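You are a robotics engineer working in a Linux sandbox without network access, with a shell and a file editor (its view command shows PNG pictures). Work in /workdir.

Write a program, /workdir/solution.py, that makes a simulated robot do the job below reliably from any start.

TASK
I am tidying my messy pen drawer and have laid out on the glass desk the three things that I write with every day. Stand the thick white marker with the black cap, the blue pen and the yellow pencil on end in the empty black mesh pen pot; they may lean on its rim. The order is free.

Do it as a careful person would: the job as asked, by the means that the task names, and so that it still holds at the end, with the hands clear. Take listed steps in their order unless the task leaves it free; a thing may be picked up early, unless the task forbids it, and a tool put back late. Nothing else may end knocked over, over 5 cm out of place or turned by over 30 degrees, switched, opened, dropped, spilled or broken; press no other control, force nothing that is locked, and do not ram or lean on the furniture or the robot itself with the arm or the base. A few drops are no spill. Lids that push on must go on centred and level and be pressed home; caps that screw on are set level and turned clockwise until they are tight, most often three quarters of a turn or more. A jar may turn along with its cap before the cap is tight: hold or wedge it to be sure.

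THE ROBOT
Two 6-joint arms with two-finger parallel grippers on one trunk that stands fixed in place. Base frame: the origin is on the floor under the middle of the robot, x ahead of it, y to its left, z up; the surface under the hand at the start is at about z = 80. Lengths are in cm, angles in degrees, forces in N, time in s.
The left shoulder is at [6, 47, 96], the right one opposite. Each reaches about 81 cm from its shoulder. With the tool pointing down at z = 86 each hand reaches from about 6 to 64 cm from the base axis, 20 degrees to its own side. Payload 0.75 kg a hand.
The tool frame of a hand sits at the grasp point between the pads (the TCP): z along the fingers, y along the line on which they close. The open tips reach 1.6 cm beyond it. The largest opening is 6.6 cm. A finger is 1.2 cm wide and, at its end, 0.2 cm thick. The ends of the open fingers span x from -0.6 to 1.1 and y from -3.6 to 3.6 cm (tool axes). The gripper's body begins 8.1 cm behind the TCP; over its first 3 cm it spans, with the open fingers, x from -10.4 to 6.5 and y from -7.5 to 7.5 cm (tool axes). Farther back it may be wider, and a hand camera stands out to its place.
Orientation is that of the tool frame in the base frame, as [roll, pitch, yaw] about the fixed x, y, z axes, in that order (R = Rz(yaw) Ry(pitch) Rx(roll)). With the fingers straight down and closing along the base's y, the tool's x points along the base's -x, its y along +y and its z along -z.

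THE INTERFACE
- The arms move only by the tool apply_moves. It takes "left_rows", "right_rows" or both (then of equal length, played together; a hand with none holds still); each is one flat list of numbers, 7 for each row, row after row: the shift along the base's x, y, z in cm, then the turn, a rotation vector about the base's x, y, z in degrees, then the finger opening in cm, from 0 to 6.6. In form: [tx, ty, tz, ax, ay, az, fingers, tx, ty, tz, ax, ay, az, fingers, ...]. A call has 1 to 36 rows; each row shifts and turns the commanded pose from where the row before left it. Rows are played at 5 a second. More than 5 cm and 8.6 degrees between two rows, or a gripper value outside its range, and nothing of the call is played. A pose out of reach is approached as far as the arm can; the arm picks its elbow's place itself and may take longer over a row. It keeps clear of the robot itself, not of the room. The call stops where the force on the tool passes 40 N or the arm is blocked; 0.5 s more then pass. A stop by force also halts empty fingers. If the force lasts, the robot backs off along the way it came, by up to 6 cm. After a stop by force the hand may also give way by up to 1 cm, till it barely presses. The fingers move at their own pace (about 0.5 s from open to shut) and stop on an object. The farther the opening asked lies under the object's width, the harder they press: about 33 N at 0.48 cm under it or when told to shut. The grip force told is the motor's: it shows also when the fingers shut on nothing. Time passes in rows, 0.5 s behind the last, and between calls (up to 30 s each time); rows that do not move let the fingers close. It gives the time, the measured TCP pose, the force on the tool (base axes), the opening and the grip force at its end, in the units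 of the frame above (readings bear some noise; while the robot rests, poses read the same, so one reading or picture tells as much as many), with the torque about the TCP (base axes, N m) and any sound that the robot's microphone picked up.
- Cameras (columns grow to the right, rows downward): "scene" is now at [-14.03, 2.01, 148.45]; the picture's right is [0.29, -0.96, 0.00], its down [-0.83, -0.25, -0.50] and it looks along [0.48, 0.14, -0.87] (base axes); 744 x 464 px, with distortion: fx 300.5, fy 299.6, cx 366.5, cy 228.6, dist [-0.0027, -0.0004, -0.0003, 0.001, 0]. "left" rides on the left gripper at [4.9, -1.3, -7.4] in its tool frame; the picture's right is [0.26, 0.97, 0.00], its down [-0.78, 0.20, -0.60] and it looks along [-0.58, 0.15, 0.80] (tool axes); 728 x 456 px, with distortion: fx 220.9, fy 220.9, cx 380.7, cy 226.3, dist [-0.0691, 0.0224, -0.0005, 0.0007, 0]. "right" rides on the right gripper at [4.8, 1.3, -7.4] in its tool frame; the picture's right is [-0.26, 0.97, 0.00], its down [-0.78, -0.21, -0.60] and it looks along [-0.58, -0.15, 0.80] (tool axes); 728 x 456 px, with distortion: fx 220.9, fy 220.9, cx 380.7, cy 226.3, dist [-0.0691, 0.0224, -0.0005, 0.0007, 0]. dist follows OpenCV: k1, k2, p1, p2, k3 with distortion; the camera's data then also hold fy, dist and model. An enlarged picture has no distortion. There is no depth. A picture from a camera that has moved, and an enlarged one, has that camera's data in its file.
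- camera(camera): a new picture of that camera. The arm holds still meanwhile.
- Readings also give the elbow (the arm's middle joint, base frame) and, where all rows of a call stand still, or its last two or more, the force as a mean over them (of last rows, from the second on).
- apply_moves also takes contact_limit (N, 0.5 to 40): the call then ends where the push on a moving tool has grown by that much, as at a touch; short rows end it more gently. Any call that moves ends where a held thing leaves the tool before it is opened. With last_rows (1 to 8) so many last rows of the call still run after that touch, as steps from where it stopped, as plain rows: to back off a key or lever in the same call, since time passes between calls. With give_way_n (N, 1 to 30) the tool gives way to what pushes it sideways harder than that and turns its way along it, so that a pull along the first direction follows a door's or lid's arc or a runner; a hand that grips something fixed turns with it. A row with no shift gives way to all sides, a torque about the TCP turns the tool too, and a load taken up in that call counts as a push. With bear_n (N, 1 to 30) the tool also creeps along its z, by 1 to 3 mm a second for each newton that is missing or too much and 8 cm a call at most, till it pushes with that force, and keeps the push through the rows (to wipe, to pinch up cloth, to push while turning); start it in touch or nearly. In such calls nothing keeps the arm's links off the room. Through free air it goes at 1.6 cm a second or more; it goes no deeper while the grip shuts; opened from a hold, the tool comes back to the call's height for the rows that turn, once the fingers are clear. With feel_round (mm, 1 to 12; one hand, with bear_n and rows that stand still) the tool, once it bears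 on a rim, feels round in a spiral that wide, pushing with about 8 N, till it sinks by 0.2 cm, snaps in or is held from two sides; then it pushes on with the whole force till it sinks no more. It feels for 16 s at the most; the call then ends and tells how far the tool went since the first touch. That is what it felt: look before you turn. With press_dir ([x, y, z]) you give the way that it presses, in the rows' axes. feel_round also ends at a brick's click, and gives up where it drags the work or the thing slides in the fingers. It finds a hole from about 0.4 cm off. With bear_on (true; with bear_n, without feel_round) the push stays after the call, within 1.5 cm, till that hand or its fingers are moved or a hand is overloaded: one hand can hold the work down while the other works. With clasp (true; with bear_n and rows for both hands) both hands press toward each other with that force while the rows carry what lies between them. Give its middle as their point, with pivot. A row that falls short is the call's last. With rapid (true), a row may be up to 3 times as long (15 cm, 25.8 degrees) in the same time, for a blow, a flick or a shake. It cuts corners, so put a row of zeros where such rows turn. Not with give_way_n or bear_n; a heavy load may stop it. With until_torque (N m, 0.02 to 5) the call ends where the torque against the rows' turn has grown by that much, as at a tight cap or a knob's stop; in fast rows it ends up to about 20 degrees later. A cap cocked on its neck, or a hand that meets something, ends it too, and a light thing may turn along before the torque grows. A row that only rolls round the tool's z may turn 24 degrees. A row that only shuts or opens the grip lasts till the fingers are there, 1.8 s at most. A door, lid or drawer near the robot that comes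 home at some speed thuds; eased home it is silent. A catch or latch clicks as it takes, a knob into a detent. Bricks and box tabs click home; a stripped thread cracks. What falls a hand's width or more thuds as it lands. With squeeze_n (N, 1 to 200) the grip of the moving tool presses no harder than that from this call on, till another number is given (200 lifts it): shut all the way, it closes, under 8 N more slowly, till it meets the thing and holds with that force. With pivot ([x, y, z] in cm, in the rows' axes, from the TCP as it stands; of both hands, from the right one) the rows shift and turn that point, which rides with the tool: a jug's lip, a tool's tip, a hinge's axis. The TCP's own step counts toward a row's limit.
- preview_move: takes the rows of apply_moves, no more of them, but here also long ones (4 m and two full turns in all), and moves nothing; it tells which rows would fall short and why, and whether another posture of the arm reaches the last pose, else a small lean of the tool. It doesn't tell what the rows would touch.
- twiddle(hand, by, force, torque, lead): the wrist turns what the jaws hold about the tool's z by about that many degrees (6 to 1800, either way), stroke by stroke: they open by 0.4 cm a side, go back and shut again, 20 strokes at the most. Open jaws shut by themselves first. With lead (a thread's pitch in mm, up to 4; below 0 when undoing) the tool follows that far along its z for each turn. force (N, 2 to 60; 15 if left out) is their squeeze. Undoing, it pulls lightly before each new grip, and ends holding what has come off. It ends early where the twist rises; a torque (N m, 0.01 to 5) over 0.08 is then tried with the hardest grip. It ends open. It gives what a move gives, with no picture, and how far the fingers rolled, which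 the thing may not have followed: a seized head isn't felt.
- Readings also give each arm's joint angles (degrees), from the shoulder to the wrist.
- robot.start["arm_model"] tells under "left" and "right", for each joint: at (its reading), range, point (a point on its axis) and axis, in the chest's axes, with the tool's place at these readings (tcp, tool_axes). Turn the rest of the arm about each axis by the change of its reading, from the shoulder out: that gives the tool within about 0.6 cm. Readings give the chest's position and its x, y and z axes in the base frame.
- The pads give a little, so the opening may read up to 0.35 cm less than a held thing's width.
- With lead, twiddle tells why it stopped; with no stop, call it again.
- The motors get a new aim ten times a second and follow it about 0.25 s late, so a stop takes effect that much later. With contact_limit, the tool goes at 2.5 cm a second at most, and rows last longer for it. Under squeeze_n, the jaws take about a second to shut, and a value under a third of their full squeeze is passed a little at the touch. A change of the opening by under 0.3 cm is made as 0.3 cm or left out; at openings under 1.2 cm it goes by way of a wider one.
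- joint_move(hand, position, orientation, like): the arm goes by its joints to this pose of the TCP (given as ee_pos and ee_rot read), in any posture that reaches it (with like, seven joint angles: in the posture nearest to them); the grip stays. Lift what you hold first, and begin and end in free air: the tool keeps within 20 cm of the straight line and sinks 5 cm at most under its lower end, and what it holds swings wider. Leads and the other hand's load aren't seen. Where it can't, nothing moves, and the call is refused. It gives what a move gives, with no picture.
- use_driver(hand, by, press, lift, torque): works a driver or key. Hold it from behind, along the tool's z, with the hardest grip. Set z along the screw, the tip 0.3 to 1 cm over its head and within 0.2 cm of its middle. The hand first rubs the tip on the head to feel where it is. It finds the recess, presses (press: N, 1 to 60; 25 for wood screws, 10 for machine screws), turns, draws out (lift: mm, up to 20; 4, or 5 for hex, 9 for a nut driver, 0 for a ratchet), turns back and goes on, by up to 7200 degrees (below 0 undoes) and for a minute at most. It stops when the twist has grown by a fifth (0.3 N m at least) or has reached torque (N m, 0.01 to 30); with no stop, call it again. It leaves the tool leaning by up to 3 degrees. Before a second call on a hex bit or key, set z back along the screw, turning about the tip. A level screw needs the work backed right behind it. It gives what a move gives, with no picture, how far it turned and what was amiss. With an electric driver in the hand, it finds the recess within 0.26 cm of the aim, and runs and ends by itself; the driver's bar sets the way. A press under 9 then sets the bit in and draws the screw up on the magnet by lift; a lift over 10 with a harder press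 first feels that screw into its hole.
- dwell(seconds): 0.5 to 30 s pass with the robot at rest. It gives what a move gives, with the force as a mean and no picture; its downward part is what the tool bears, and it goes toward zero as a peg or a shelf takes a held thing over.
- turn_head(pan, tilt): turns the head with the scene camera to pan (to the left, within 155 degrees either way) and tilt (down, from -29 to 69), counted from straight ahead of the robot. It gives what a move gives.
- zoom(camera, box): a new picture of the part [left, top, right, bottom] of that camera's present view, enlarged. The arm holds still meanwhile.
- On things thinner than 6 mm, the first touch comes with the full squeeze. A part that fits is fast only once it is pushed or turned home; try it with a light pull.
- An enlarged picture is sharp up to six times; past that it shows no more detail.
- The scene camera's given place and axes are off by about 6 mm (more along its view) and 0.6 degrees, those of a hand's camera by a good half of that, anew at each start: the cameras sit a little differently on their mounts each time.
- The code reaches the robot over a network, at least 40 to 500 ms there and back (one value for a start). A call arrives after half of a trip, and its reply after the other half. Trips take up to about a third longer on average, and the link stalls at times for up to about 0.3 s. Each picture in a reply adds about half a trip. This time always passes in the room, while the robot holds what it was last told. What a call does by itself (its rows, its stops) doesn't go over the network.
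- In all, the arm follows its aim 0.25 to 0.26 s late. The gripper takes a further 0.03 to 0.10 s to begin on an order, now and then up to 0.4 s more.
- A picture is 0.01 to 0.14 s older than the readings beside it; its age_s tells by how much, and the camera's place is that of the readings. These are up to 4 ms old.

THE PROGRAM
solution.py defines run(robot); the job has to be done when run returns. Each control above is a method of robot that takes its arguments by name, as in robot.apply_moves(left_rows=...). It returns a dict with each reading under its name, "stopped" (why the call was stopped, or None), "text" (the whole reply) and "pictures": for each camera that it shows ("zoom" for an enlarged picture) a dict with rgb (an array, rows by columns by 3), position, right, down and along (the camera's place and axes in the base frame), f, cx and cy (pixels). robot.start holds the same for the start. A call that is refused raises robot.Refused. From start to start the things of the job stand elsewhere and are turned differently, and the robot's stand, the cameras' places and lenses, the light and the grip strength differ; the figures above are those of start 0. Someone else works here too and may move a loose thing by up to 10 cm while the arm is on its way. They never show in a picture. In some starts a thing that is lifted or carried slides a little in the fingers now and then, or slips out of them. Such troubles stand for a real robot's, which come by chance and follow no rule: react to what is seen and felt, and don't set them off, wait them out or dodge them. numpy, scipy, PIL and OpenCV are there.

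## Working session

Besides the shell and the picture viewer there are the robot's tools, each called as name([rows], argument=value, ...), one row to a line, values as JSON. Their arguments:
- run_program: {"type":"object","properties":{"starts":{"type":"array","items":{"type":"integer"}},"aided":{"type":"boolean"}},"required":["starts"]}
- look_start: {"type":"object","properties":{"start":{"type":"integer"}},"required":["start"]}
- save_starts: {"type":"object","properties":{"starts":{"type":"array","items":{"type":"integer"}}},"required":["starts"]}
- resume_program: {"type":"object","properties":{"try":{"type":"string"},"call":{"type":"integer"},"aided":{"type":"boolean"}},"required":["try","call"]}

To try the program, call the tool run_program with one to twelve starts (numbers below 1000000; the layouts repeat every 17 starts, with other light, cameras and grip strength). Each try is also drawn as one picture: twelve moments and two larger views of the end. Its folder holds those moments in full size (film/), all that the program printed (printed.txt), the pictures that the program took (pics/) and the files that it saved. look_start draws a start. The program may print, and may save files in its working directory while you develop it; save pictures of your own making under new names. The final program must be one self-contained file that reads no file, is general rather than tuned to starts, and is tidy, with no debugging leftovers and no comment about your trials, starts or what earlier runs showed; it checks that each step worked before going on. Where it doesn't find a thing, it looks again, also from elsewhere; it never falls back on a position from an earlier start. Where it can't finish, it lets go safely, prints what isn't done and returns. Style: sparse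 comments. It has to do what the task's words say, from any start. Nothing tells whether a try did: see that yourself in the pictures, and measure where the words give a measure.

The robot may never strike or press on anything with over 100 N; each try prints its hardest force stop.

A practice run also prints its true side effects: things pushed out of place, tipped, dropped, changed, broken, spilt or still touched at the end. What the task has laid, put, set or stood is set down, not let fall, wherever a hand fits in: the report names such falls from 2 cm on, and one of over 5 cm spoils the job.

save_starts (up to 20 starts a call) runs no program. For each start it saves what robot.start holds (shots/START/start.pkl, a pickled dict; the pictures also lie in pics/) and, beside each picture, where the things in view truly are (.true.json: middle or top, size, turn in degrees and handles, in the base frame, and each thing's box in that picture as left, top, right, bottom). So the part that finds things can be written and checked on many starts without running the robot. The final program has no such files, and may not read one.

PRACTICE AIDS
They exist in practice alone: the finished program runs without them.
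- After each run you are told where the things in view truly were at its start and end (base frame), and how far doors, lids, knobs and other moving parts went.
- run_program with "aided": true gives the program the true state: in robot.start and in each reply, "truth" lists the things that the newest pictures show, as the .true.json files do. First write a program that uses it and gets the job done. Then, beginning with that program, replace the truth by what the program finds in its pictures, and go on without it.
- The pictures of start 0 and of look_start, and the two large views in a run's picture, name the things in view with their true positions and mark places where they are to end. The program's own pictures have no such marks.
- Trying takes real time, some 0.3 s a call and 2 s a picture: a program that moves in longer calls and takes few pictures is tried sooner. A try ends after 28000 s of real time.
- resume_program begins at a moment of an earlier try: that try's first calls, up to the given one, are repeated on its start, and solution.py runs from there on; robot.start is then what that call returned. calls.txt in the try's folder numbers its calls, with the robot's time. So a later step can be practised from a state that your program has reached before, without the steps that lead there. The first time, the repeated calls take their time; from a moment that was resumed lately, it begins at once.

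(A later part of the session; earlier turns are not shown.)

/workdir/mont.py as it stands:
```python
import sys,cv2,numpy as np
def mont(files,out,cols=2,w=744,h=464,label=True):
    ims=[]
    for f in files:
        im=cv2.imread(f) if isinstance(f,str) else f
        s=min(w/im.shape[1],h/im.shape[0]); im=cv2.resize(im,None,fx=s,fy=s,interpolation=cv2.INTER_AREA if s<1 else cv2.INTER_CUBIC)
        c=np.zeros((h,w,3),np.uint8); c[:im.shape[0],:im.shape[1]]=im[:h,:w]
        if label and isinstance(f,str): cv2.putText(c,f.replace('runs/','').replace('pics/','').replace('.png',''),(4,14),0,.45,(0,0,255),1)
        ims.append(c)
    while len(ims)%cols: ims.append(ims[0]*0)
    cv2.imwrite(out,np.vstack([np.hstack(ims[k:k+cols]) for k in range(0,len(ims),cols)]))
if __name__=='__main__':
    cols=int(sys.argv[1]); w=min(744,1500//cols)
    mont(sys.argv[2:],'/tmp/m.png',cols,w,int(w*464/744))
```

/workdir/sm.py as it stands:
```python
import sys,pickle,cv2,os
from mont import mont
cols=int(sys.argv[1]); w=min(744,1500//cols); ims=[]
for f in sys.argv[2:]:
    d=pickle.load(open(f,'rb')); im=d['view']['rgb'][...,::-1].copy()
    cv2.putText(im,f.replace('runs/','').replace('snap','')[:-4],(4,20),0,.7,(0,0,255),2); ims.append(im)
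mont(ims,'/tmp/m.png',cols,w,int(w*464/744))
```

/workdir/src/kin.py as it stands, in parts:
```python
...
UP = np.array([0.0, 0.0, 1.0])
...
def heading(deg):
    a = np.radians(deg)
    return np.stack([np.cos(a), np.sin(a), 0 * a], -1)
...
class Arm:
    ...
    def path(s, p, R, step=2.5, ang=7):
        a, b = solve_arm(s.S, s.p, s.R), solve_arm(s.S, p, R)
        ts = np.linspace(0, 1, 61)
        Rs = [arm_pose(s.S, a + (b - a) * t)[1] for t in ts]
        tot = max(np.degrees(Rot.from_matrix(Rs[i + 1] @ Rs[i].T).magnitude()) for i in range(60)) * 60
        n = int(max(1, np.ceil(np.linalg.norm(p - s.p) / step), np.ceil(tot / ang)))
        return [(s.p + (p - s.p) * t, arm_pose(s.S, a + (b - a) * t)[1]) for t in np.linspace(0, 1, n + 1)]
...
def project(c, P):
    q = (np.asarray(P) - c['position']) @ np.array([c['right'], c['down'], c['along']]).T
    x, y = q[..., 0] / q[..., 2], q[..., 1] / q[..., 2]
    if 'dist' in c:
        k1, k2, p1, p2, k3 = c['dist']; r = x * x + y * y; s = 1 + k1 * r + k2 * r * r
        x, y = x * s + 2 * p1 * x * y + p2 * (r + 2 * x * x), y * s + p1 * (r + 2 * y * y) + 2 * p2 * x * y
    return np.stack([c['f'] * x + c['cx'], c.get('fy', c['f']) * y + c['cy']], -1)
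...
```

run_program(starts=[0,3,6,7,10,15], aided=true)

```text
start 0: the program ran to its end; ended at 192 s after 133 calls; force stops 0; side effects: none; picture: runs/006_start0/film.png
truly, at the start (base frame, cm): marker pen middle [27.4, -13.9, 80.9], turned 96.0 degrees; pen pot top [36.8, 17.4, 80.4], turned -86.0 degrees; pencil middle [25.7, 22.4, 80.4], turned -123.0 degrees; rubber-grip pen middle [44.0, -10.9, 80.5], turned -92.0 degrees; pen pot middle [36.8, 17.4, 84.9], turned -86.0 degrees; computer mouse middle [58.0, 22.0, 82.2], turned -82.0 degrees; mouse mat middle [57.5, 21.5, 80.2], turned -90.0 degrees; dial middle [73.0, 24.0, 84.8], turned to 0.0 degrees (shut 0.0, open 355.0); timer middle [73.0, 24.0, 81.7], turned -100.0 degrees; mobile phone middle [70.0, 0.7, 80.5], turned -115.0 degrees
truly, at the end (base frame, cm): marker pen middle [37.4, 17.9, 86.6], turned -13.0 degrees; pen pot top [36.6, 17.4, 80.4], turned -78.0 degrees; pencil middle [25.7, 22.4, 80.4], turned -123.0 degrees; rubber-grip pen middle [35.7, 17.5, 86.4], turned 113.0 degrees; pen pot middle [36.6, 17.4, 84.9], turned -78.0 degrees; computer mouse middle [58.0, 22.0, 82.2], turned -82.0 degrees; mouse mat middle [57.5, 21.5, 80.2], turned -90.0 degrees
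truly, parts that move: dial turns from 0 (shut) to 355 (open) degrees: 0 at the start, 0 to 0 on the way, 0 at the end; yellow order book cover turns from 0 (shut) to 185 (open) degrees: -0 at the start, -0 to -0 on the way, -0 at the end; phone side button slides from 0 (shut) to 1 (open) mm: -0 at the start, -0 to -0 on the way, -0 at the end; computer power button slides from 0 (shut) to 2 (open) mm: -0 at the start, -0 to -0 on the way, -0 at the end; maroon notebook cover turns from 0 (shut) to 180 (open) degrees: 0 at the start, 0 to 0 on the way, 0 at the end; red hardback notebook cover turns from 0 (shut) to 185 (open) degrees: -0 at the start, -0 to -0 on the way, -0 at the end; top drawer slides from 0 (shut) to 300 (open) mm: 0 at the start, 0 to 0 on the way, 0 at the end
-0. ]
low 96.8 [ 43.69 -16.05  84.61] [3.3 1.  4.9] 4.0 0.2  err [-0.13 -0.03 -0.07] rot [-0.1  0.2  0.5]
touch 101.5 [ 43.8  -16.01  81.19] [-2.5 -4.5 13.4] 3.93 0.0  err [-0.02  0.01 -0.49] rot [0.1 0.1 0.2]
shut 103.6 [ 44.11 -16.19  81.17] [-0.4 -3.6  9.4] 0.77 33.2 
STOP stopped in row 5 (right hand): the held thing left the tool; the commanded pose is now the measured one
lift 106.1 [ 43.29 -16.23  89.47] [2.6 2.1 1.5] 0.0 24.2 
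LOST
rubber-grip pen right cost 8.5 gap 0.9 hg 1.7 28 1 -135 180
hover 118.3 [ 43.15 -16.29  89.63] [3.2 1.5 5.4] 4.0 0.1  err [-0.1   0.02 -0.05] rot [ 0.2 -0.  -0. ]
low 120.4 [ 43.21 -16.33  84.65] [3.9 0.9 5.5] 4.0 0.0  err [-0.04 -0.02 -0.03] rot [-0.2 -0.1  0.1]
touch 125.3 [ 43.31 -16.29  81.53] [-1.7 -4.  18.1] 3.89 0.1  err [ 0.06  0.02 -0.15] rot [ 0.3 -0.3  0.1]
shut 127.3 [ 43.62 -16.32  81.5 ] [-0.6 -4.6 13.8] 0.77 32.7 
STOP stopped in row 6 (right hand): the held thing left the tool; the commanded pose is now the measured one
lift 129.9 [ 42.66 -16.54  90.56] [2.7 1.7 1. ] 0.0 26.4 
LOST
rubber-grip pen right cost 8.4 gap 0.9 hg 1.7 28 1 -135 180
hover 142.1 [ 42.69 -16.62  89.67] [3.6 1.4 6.8] 4.0 0.1  err [ 0.01  0.07 -0.01] rot [-0.  -0.3 -0. ]
low 144.2 [ 42.62 -16.65  84.66] [4.7 2.2 6.8] 4.0 0.1  err [-0.06  0.04 -0.02] rot [ 0.2 -0.   0.2]
touch 148.9 [ 42.74 -16.6   81.54] [-0.9 -3.6 18.2] 3.88 0.1  err [ 0.06  0.09 -0.14] rot [ 0.8 -0.3  0.1]
shut 150.9 [ 43.1  -16.7   81.51] [ 0.6 -3.4 13.8] 0.75 33.1 
lift 153.5 [ 42.48 -16.95  96.41] [-1.5 -0.4 -8.8] 0.75 32.7 
above 161.6 [ 30.77  14.67 103.78] [2.5 1.7 3.3] 0.75 33.0  err [-0.12  0.14 -0.03] rot [0.1 0.1 0.4]
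held {'name': 'rubber-grip pen', 'centre': [33.3, 15.2, 97.8], 'size': [14.2, 1.2, 1.0], 'yaw': -171.0, 'tilt': 99, 'foot_top_z': [90.7, 104.9]} expected centre [32.8 15.5 99. ] dir [ 0.24  0.   -0.97]
down 172.7 [33.55 14.56 93.09] [ -5.5 -11.3   9. ] 0.75 33.7  err [-0.17  0.03  0.63] rot [ 0.2 -0.6  0.4]
down {'name': 'rubber-grip pen', 'centre': [36.3, 14.8, 87.4], 'size': [14.2, 1.2, 1.0], 'yaw': -174.0, 'tilt': 98, 'foot_top_z': [80.3, 94.5]} {'name': 'pen pot', 'centre': [36.5, 17.2, 84.9], 'size': [8.0, 8.0, 9.8], 'yaw': -82.0, 'tilt': 0, 'foot_top_z': [80.0, 89.8]}
after {'name': 'rubber-grip pen', 'centre': [35.7, 17.5, 86.4], 'size': [14.2, 1.2, 1.0], 'yaw': 113.0, 'tilt': 107, 'foot_top_z': [80.1, 92.7]} {'name': 'pen pot', 'centre': [36.6, 17.4, 84.9], 'size': [8.0, 8.0, 9.8], 'yaw': -78.0, 'tilt': 0, 'foot_top_z': [80.0, 89.8]}

start 3: the program crashed; ended at 1 s after 1 calls; force stops 0; side effects: none; picture: runs/006_start3/film.png
truly, at the start (base frame, cm): marker pen middle [45.7, -23.4, 80.9], turned -112.0 degrees; pen pot top [44.9, -7.9, 80.4], turned -123.0 degrees; pencil middle [45.8, 12.3, 80.4], turned -125.0 degrees; rubber-grip pen middle [61.3, -18.6, 80.5], turned -159.0 degrees; pen pot middle [44.9, -7.9, 84.9], turned -123.0 degrees; computer mouse middle [63.0, 17.0, 82.2], turned -82.0 degrees; mouse mat middle [62.5, 16.5, 80.2], turned -90.0 degrees
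truly, at the end (base frame, cm): marker pen middle [45.7, -23.4, 80.9], turned -112.0 degrees; pen pot top [44.9, -7.9, 80.4], turned -123.0 degrees; pencil middle [45.8, 12.3, 80.4], turned -125.0 degrees; rubber-grip pen middle [61.3, -18.6, 80.5], turned -159.0 degrees; pen pot middle [44.9, -7.9, 84.9], turned -123.0 degrees; computer mouse middle [63.0, 17.0, 82.2], turned -82.0 degrees; mouse mat middle [62.5, 16.5, 80.2], turned -90.0 degrees
Traceback (most recent call last):
  File "solution.py", line 134, in run
    a.go(a.p + [0, 0, max(0, 106 - a.p[2])]); a.go(*rest(a))
                                              ~~~~^^^^^^^^^^
  File "solution.py", line 61, in go
    st = s.play(s.rows(s.path(p, R, step)), **kw)
                       ~~~~~~^^^^^^^^^^^^
  File "solution.py", line 48, in path
    Rs = [arm_pose(s.S, a + (b - a) * t)[1] for t in ts]
                             ~~^~~
TypeError: unsupported operand type(s) for -: 'float' and 'NoneType'

start 6: the program crashed; ended at 56 s after 46 calls; force stops 0; side effects: none; picture: runs/006_start6/film.png
truly, at the start (base frame, cm): marker pen middle [22.6, -10.2, 80.9], turned 89.0 degrees; pen pot top [38.4, -6.7, 80.4], turned 62.0 degrees; pencil middle [29.6, 3.2, 80.4], turned 18.0 degrees; rubber-grip pen middle [52.2, -9.9, 80.5], turned 137.0 degrees; pen pot middle [38.4, -6.7, 84.9], turned 62.0 degrees; computer mouse middle [58.0, 12.0, 82.2], turned -82.0 degrees; mouse mat middle [57.5, 11.5, 80.2], turned -90.0 degrees; dial middle [73.0, 14.0, 84.8], turned to 0.0 degrees (shut 0.0, open 355.0)
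truly, at the end (base frame, cm): marker pen middle [39.8, -7.8, 87.0], turned -4.0 degrees; pen pot top [38.4, -6.7, 80.4], turned 63.0 degrees; pencil middle [29.6, 3.2, 80.4], turned 18.0 degrees; rubber-grip pen middle [52.2, -9.9, 80.5], turned 137.0 degrees; pen pot middle [38.4, -6.7, 84.9], turned 63.0 degrees; keyboard middle [60.0, 46.5, 81.3], turned -88.0 degrees
truly, parts that move: dial turns from 0 (shut) to 355 (open) degrees: 0 at the start, 0 to 0 on the way, 0 at the end; yellow order book cover turns from 0 (shut) to 185 (open) degrees: -0 at the start, -0 to -0 on the way, -0 at the end; computer power button slides from 0 (shut) to 2 (open) mm: -0 at the start, -0 to -0 on the way, -0 at the end; phone side button slides from 0 (shut) to 1 (open) mm: -0 at the start, -0 to -0 on the way, -0 at the end
marker pen left cost 9.4 gap 1.0 hg 1.5 28 -1 150 0
hover 16.4 [22.62 -5.07 89.61] [ 0.5 -1.7  6.3] 4.0 0.0  err [-0.07 -0.03 -0.07] rot [-0.4  0.1 -0. ]
low 18.0 [22.82 -4.93 84.62] [ 0.6 -3.   6.6] 4.0 0.2  err [ 0.13  0.11 -0.06] rot [ 0.1 -0.2  0.3]
touch 21.0 [22.87 -5.02 81.93] [ 3.1  2.1 15.1] 4.02 0.3  err [0.18 0.02 0.25] rot [-0.2 -0.3  0.2]
shut 22.7 [22.53 -5.23 81.87] [-1.1  0.1 11.1] 1.92 28.4 
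lift 25.1 [22.67 -5.02 96.77] [ 0.1 -0.3 -8.5] 1.89 27.7 
above 32.0 [ 43.19  -6.43 103.31] [ 11.8 -23.5   2.4] 1.89 27.5  err [ 0.15 -0.13 -0.56] rot [ 0.3 -0.1  0.1]
held {'name': 'marker pen', 'centre': [42.2, -7.6, 98.7], 'size': [13.5, 2.0, 1.8], 'yaw': -11.0, 'tilt': 79, 'foot_top_z': [91.8, 105.6]} expected centre [42.6 -6.8 98.1] dir [-0.24  0.01 -0.97]
down 42.5 [40.15 -6.33 92.57] [-0.6 -0.2  4.6] 1.89 28.3  err [-0.05 -0.03  0.06] rot [-0.2  0.2 -0.1]
down {'name': 'marker pen', 'centre': [38.9, -7.8, 87.8], 'size': [13.5, 2.0, 1.8], 'yaw': -9.0, 'tilt': 79, 'foot_top_z': [80.9, 94.7]} {'name': 'pen pot', 'centre': [38.4, -6.7, 84.9], 'size': [8.0, 8.0, 9.8], 'yaw': 62.0, 'tilt': 0, 'foot_top_z': [80.0, 89.8]}
after {'name': 'marker pen', 'centre': [39.8, -7.8, 87.0], 'size': [13.5, 2.0, 1.8], 'yaw': -4.0, 'tilt': 73, 'foot_top_z': [80.2, 93.8]} {'name': 'pen pot', 'centre': [38.4, -6.7, 84.9], 'size': [8.0, 8.0, 9.8], 'yaw': 63.0, 'tilt': 0, 'foot_top_z': [80.0, 89.8]}
Traceback (most recent call last):
  File "solution.py", line 171, in run
    tot, a, p, R, u, tip, R2, F, d, gap, hg, tilt, sign, az, psi = best
    ^^^^^^^^^^^^^^^^^^^^^^^^^^^^^^^^^^^^^^^^^^^^^^^^^^^^^^^^^^^^
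TypeError: cannot unpack non-iterable NoneType object

start 7: the program crashed; ended at 0 s after 0 calls; force stops 0; side effects: none; picture: runs/006_start7/film.png
truly, at the start (base frame, cm): marker pen middle [27.4, -30.6, 80.9], turned -17.0 degrees; pen pot top [41.4, -3.8, 80.4], turned 97.0 degrees; pencil middle [22.5, 17.2, 80.4], turned 94.0 degrees; rubber-grip pen middle [48.4, -15.6, 80.5], turned 175.0 degrees; pen pot middle [41.4, -3.8, 84.9], turned 97.0 degrees; computer mouse middle [58.0, 12.0, 82.2], turned -82.0 degrees; mouse mat middle [57.5, 11.5, 80.2], turned -90.0 degrees; mobile phone middle [70.0, -9.3, 80.5], turned -115.0 degrees; dial middle [73.0, 14.0, 84.8], turned to 0.0 degrees (shut 0.0, open 355.0); timer middle [73.0, 14.0, 81.7], turned -100.0 degrees
truly, at the end (base frame, cm): marker pen middle [27.4, -30.6, 80.9], turned -17.0 degrees; pen pot top [41.4, -3.8, 80.4], turned 97.0 degrees; pencil middle [22.5, 17.2, 80.4], turned 94.0 degrees; rubber-grip pen middle [48.4, -15.6, 80.5], turned 175.0 degrees; pen pot middle [41.4, -3.8, 84.9], turned 97.0 degrees; computer mouse middle [58.0, 12.0, 82.2], turned -82.0 degrees; mouse mat middle [57.5, 11.5, 80.2], turned -90.0 degrees; mobile phone middle [70.0, -9.3, 80.5], turned -115.0 degrees; dial middle [73.0, 14.0, 84.8], turned to 0.0 degrees (shut 0.0, open 355.0); timer middle [73.0, 14.0, 81.7], turned -100.0 degrees
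truly, parts that move: dial turns from 0 (shut) to 355 (open) degrees: 0 at the start, 0 to 0 on the way, 0 at the end
Traceback (most recent call last):
  File "solution.py", line 134, in run
    a.go(a.p + [0, 0, max(0, 106 - a.p[2])]); a.go(*rest(a))
    ~~~~^^^^^^^^^^^^^^^^^^^^^^^^^^^^^^^^^^^^
  File "solution.py", line 61, in go
    st = s.play(s.rows(s.path(p, R, step)), **kw)
                       ~~~~~~^^^^^^^^^^^^
  File "solution.py", line 48, in path
    Rs = [arm_pose(s.S, a + (b - a) * t)[1] for t in ts]
                             ~~^~~
TypeError: unsupported operand type(s) for -: 'NoneType' and 'float'

start 10: the program crashed; ended at 0 s after 0 calls; force stops 0; side effects: none; picture: runs/006_start10/film.png
truly, at the start (base frame, cm): marker pen middle [32.0, -31.6, 80.9], turned -101.0 degrees; pen pot top [27.4, -11.3, 80.4], turned 124.0 degrees; pencil middle [35.8, -2.9, 80.4], turned 171.0 degrees; rubber-grip pen middle [46.7, -13.7, 80.5], turned 173.0 degrees; pen pot middle [27.4, -11.3, 84.9], turned 124.0 degrees; computer mouse middle [58.0, 7.0, 82.2], turned -82.0 degrees; mouse mat middle [57.5, 6.5, 80.2], turned -90.0 degrees; dial middle [73.0, 9.0, 84.8], turned to 0.0 degrees (shut 0.0, open 355.0); timer middle [73.0, 9.0, 81.7], turned -100.0 degrees; mobile phone middle [70.0, -14.3, 80.5], turned -115.0 degrees
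truly, at the end (base frame, cm): marker pen middle [32.0, -31.6, 80.9], turned -101.0 degrees; pen pot top [27.4, -11.3, 80.4], turned 124.0 degrees; pencil middle [35.8, -2.9, 80.4], turned 171.0 degrees; rubber-grip pen middle [46.7, -13.7, 80.5], turned 173.0 degrees; pen pot middle [27.4, -11.3, 84.9], turned 124.0 degrees; computer mouse middle [58.0, 7.0, 82.2], turned -82.0 degrees; mouse mat middle [57.5, 6.5, 80.2], turned -90.0 degrees; dial middle [73.0, 9.0, 84.8], turned to 0.0 degrees (shut 0.0, open 355.0); timer middle [73.0, 9.0, 81.7], turned -100.0 degrees; mobile phone middle [70.0, -14.3, 80.5], turned -115.0 degrees
truly, parts that move: dial turns from 0 (shut) to 355 (open) degrees: 0 at the start, 0 to 0 on the way, 0 at the end
Traceback (most recent call last):
  File "solution.py", line 134, in run
    a.go(a.p + [0, 0, max(0, 106 - a.p[2])]); a.go(*rest(a))
    ~~~~^^^^^^^^^^^^^^^^^^^^^^^^^^^^^^^^^^^^
  File "solution.py", line 61, in go
    st = s.play(s.rows(s.path(p, R, step)), **kw)
                       ~~~~~~^^^^^^^^^^^^
  File "solution.py", line 48, in path
    Rs = [arm_pose(s.S, a + (b - a) * t)[1] for t in ts]
                             ~~^~~
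TypeError: unsupported operand type(s) for -: 'NoneType' and 'float'

start 15: the program crashed; ended at 0 s after 0 calls; force stops 0; side effects: none; picture: runs/006_start15/film.png
truly, at the start (base frame, cm): marker pen middle [31.7, -15.7, 80.9], turned -9.0 degrees; pen pot top [28.2, -4.7, 80.4], turned -21.0 degrees; pencil middle [33.1, 15.8, 80.4], turned -100.0 degrees; rubber-grip pen middle [47.0, -29.5, 80.5], turned -21.0 degrees; pen pot middle [28.2, -4.7, 84.9], turned -21.0 degrees; computer mouse middle [58.0, 12.0, 82.2], turned -82.0 degrees; mouse mat middle [57.5, 11.5, 80.2], turned -90.0 degrees; dial middle [73.0, 14.0, 84.8], turned to 0.0 degrees (shut 0.0, open 355.0); mobile phone middle [70.0, -9.3, 80.5], turned -115.0 degrees; timer middle [73.0, 14.0, 81.7], turned -100.0 degrees
truly, at the end (base frame, cm): marker pen middle [31.7, -15.7, 80.9], turned -9.0 degrees; pen pot top [28.2, -4.7, 80.4], turned -21.0 degrees; pencil middle [33.1, 15.8, 80.4], turned -100.0 degrees; rubber-grip pen middle [47.0, -29.5, 80.5], turned -21.0 degrees; pen pot middle [28.2, -4.7, 84.9], turned -21.0 degrees; computer mouse middle [58.0, 12.0, 82.2], turned -82.0 degrees; mouse mat middle [57.5, 11.5, 80.2], turned -90.0 degrees; dial middle [73.0, 14.0, 84.8], turned to 0.0 degrees (shut 0.0, open 355.0); mobile phone middle [70.0, -9.3, 80.5], turned -115.0 degrees; timer middle [73.0, 14.0, 81.7], turned -100.0 degrees
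truly, parts that move: dial turns from 0 (shut) to 355 (open) degrees: 0 at the start, 0 to 0 on the way, 0 at the end
Traceback (most recent call last):
  File "solution.py", line 134, in run
    a.go(a.p + [0, 0, max(0, 106 - a.p[2])]); a.go(*rest(a))
    ~~~~^^^^^^^^^^^^^^^^^^^^^^^^^^^^^^^^^^^^
  File "solution.py", line 61, in go
    st = s.play(s.rows(s.path(p, R, step)), **kw)
                       ~~~~~~^^^^^^^^^^^^
  File "solution.py", line 48, in path
    Rs = [arm_pose(s.S, a + (b - a) * t)[1] for t in ts]
                             ~~^~~
TypeError: unsupported operand type(s) for -: 'NoneType' and 'float'
```

```bash
cd /workdir; head -18 runs/006_start0/printed.txt | cut -c1-250; ls runs/006_start0/*{touch,shut}*; python3 sm.py 3 $(ls runs/006_start0/*{touch,shut}* | sort | tail -6)
```

```text
marker pen right cost 9.4 gap 1.0 hg 1.4 28 -1 -105 330
hover 16.9 [ 27.87 -18.87  89.6 ] [3.7 1.8 6.7] 4.0 0.1  err [-0.07  0.17 -0.08] rot [ 0.2  0.1 -0.1]
low 21.2 [ 27.83 -19.17  84.43] [-4.8 -3.3  3.8] 4.0 0.1  err [-0.11 -0.13 -0.25] rot [-0.4  0.   0.1]
MOVED
marker pen left cost 7.0 gap 1.0 hg 1.7 28 1 -150 30
hover 36.4 [25.83 -3.23 89.58] [0.1 2.1 4.7] 4.0 0.2  err [-0.03 -0.07 -0.1 ] rot [-0.2 -0.2  0.2]
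low 40.9 [25.78 -3.   84.26] [-5.  10.2  1. ] 4.0 0.1  err [-0.08  0.16 -0.42] rot [ 0.5  0.2 -0.1]
touch 46.7 [25.95 -3.21 81.24] [-0.1  0.3 11.1] 3.98 0.1  err [ 0.09 -0.05 -0.44] rot [-0.7 -0.2  0.1]
shut 48.7 [26.27 -3.12 81.18] [-2.5  8.8  9.3] 1.84 32.0 
lift 51.3 [25.93 -2.9  96.07] [-0.8  3.5 -9.7] 1.84 33.6 
above 57.9 [ 40.63  19.68 104.04] [  8.5 -14.6   1.4] 1.84 33.2  err [-0.09  0.02  0.15] rot [ 0.  -0.4  0.1]
held {'name': 'marker pen', 'centre': [39.2, 20.3, 97.4], 'size': [13.5, 2.0, 1.8], 'yaw': 28.0, 'tilt': 73, 'foot_top_z': [90.7, 104.2]} expected centre [40.2 19.4 98.8] dir [-0.2  -0.12 -0.97]
down 69.9 [38.81 18.23 93.48] [ 6.4 -8.4 22.7] 1.72 33.2  err [ 0.54 -0.02  0.94] rot [ 0.3 -1.6 -0.8]
down {'name': 'marker pen', 'centre': [37.1, 19.2, 87.1], 'size': [13.5, 2.0, 1.8], 'yaw': 25.0, 'tilt': 73, 'foot_top_z': [80.3, 93.8]} {'name': 'pen pot', 'centre': [36.8, 17.4, 84.9], 'size': [8.0, 8.0, 9.8], 'yaw': -86.0, 'tilt': 0, 'foot_top_z':
after {'name': 'marker pen', 'centre': [37.1, 17.6, 86.5], 'size': [13.5, 2.0, 1.8], 'yaw': -7.0, 'tilt': 60, 'foot_top_z': [80.2, 92.9]} {'name': 'pen pot', 'centre': [36.5, 17.2, 84.9], 'size': [8.0, 8.0, 9.8], 'yaw': -82.0, 'tilt': 0, 'foot_top_z'
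rubber-grip pen right cost 10.2 gap 0.9 hg 1.7 28 -1 -75 180
hover 94.5 [ 43.85 -15.9   89.74] [2.  1.4 4.5] 4.0 0.0  err [0.03 0.12 0.06] rot [ 0.4 -0.3 -0. ]
low 96.8 [ 43.69 -16.05  84.61] [3.3 1.  4.9] 4.0 0.2  err [-0.13 -0.03 -0.07] rot [-0.1  0.2  0.5]
runs/006_start0/snap010_touch_left.pkl
runs/006_start0/snap011_shut_left.pkl
runs/006_start0/snap027_touch_right.pkl
runs/006_start0/snap028_shut_right.pkl
runs/006_start0/snap033_touch_right.pkl
runs/006_start0/snap034_shut_right.pkl
runs/006_start0/snap039_touch_right.pkl
runs/006_start0/snap040_shut_right.pkl
```

View /tmp/m.png

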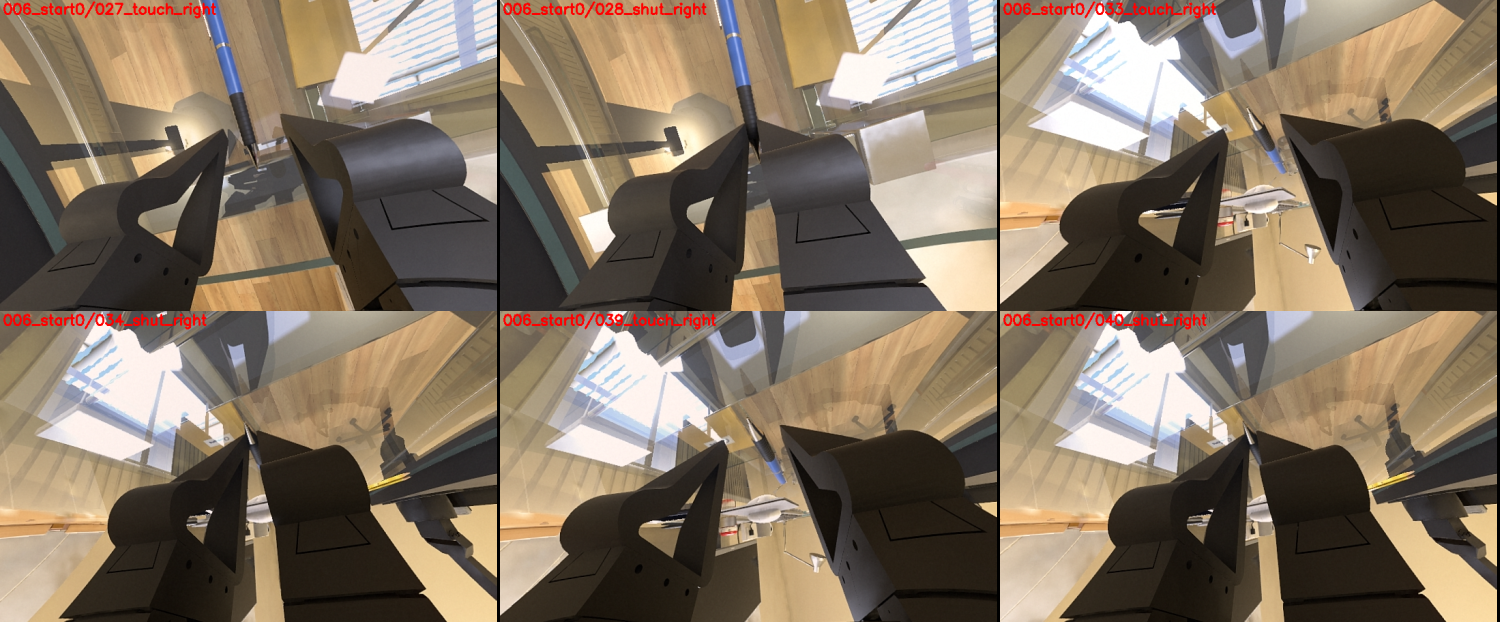

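```bash
cd /workdir; cat > strips.py <<'E'
import sys,pickle,glob,cv2,numpy as np
sys.path.insert(0,'src'); from kin import *
out=[]
for f,n in [('runs/005_start1/snap004_hover_right.pkl','marker pen'),('runs/005_start1/snap011_hover_right.pkl','rubber-grip pen'),('runs/005_start1/snap027_hover_left.pkl','pencil')]+[(f,n) for f in ['runs/005_start1/snap002_desk_scene.pkl','runs/006_start0/snap002_desk_scene.pkl','runs/006_start6/snap002_desk_scene.pkl'] for n in ('marker pen','rubber-grip pen','pencil')]:
    d=pickle.load(open(f,'rb')); t=[t for t in d['truth'] if t['name']==n]
    if not t: out.append(np.zeros((160,720,3),np.uint8)); continue
    t=t[0]; u=heading(t['yaw']); v=np.cross(UP,u)
    s,w=np.meshgrid(np.arange(-360,360)/32,np.arange(-80,80)/32)
    P=np.array(t['centre'])+s[...,None]*u+w[...,None]*v
    px=project(d['view'],P).astype('f4'); im=cv2.remap(d['view']['rgb'][...,::-1],px[...,0],px[...,1],cv2.INTER_CUBIC)
    for k in range(-11,12): cv2.line(im,(360+32*k,0),(360+32*k,10 if k%5 else 20),(0,0,255),1)
    cv2.line(im,(0,80),(15,80),(0,0,255),1); out.append(im)
cv2.imwrite('/tmp/m.png',np.vstack([np.hstack([out[i],out[i+3]]) for i in (0,1,2,6,7,8)]))
E
python3 strips.py
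```

```text
(no output)
```

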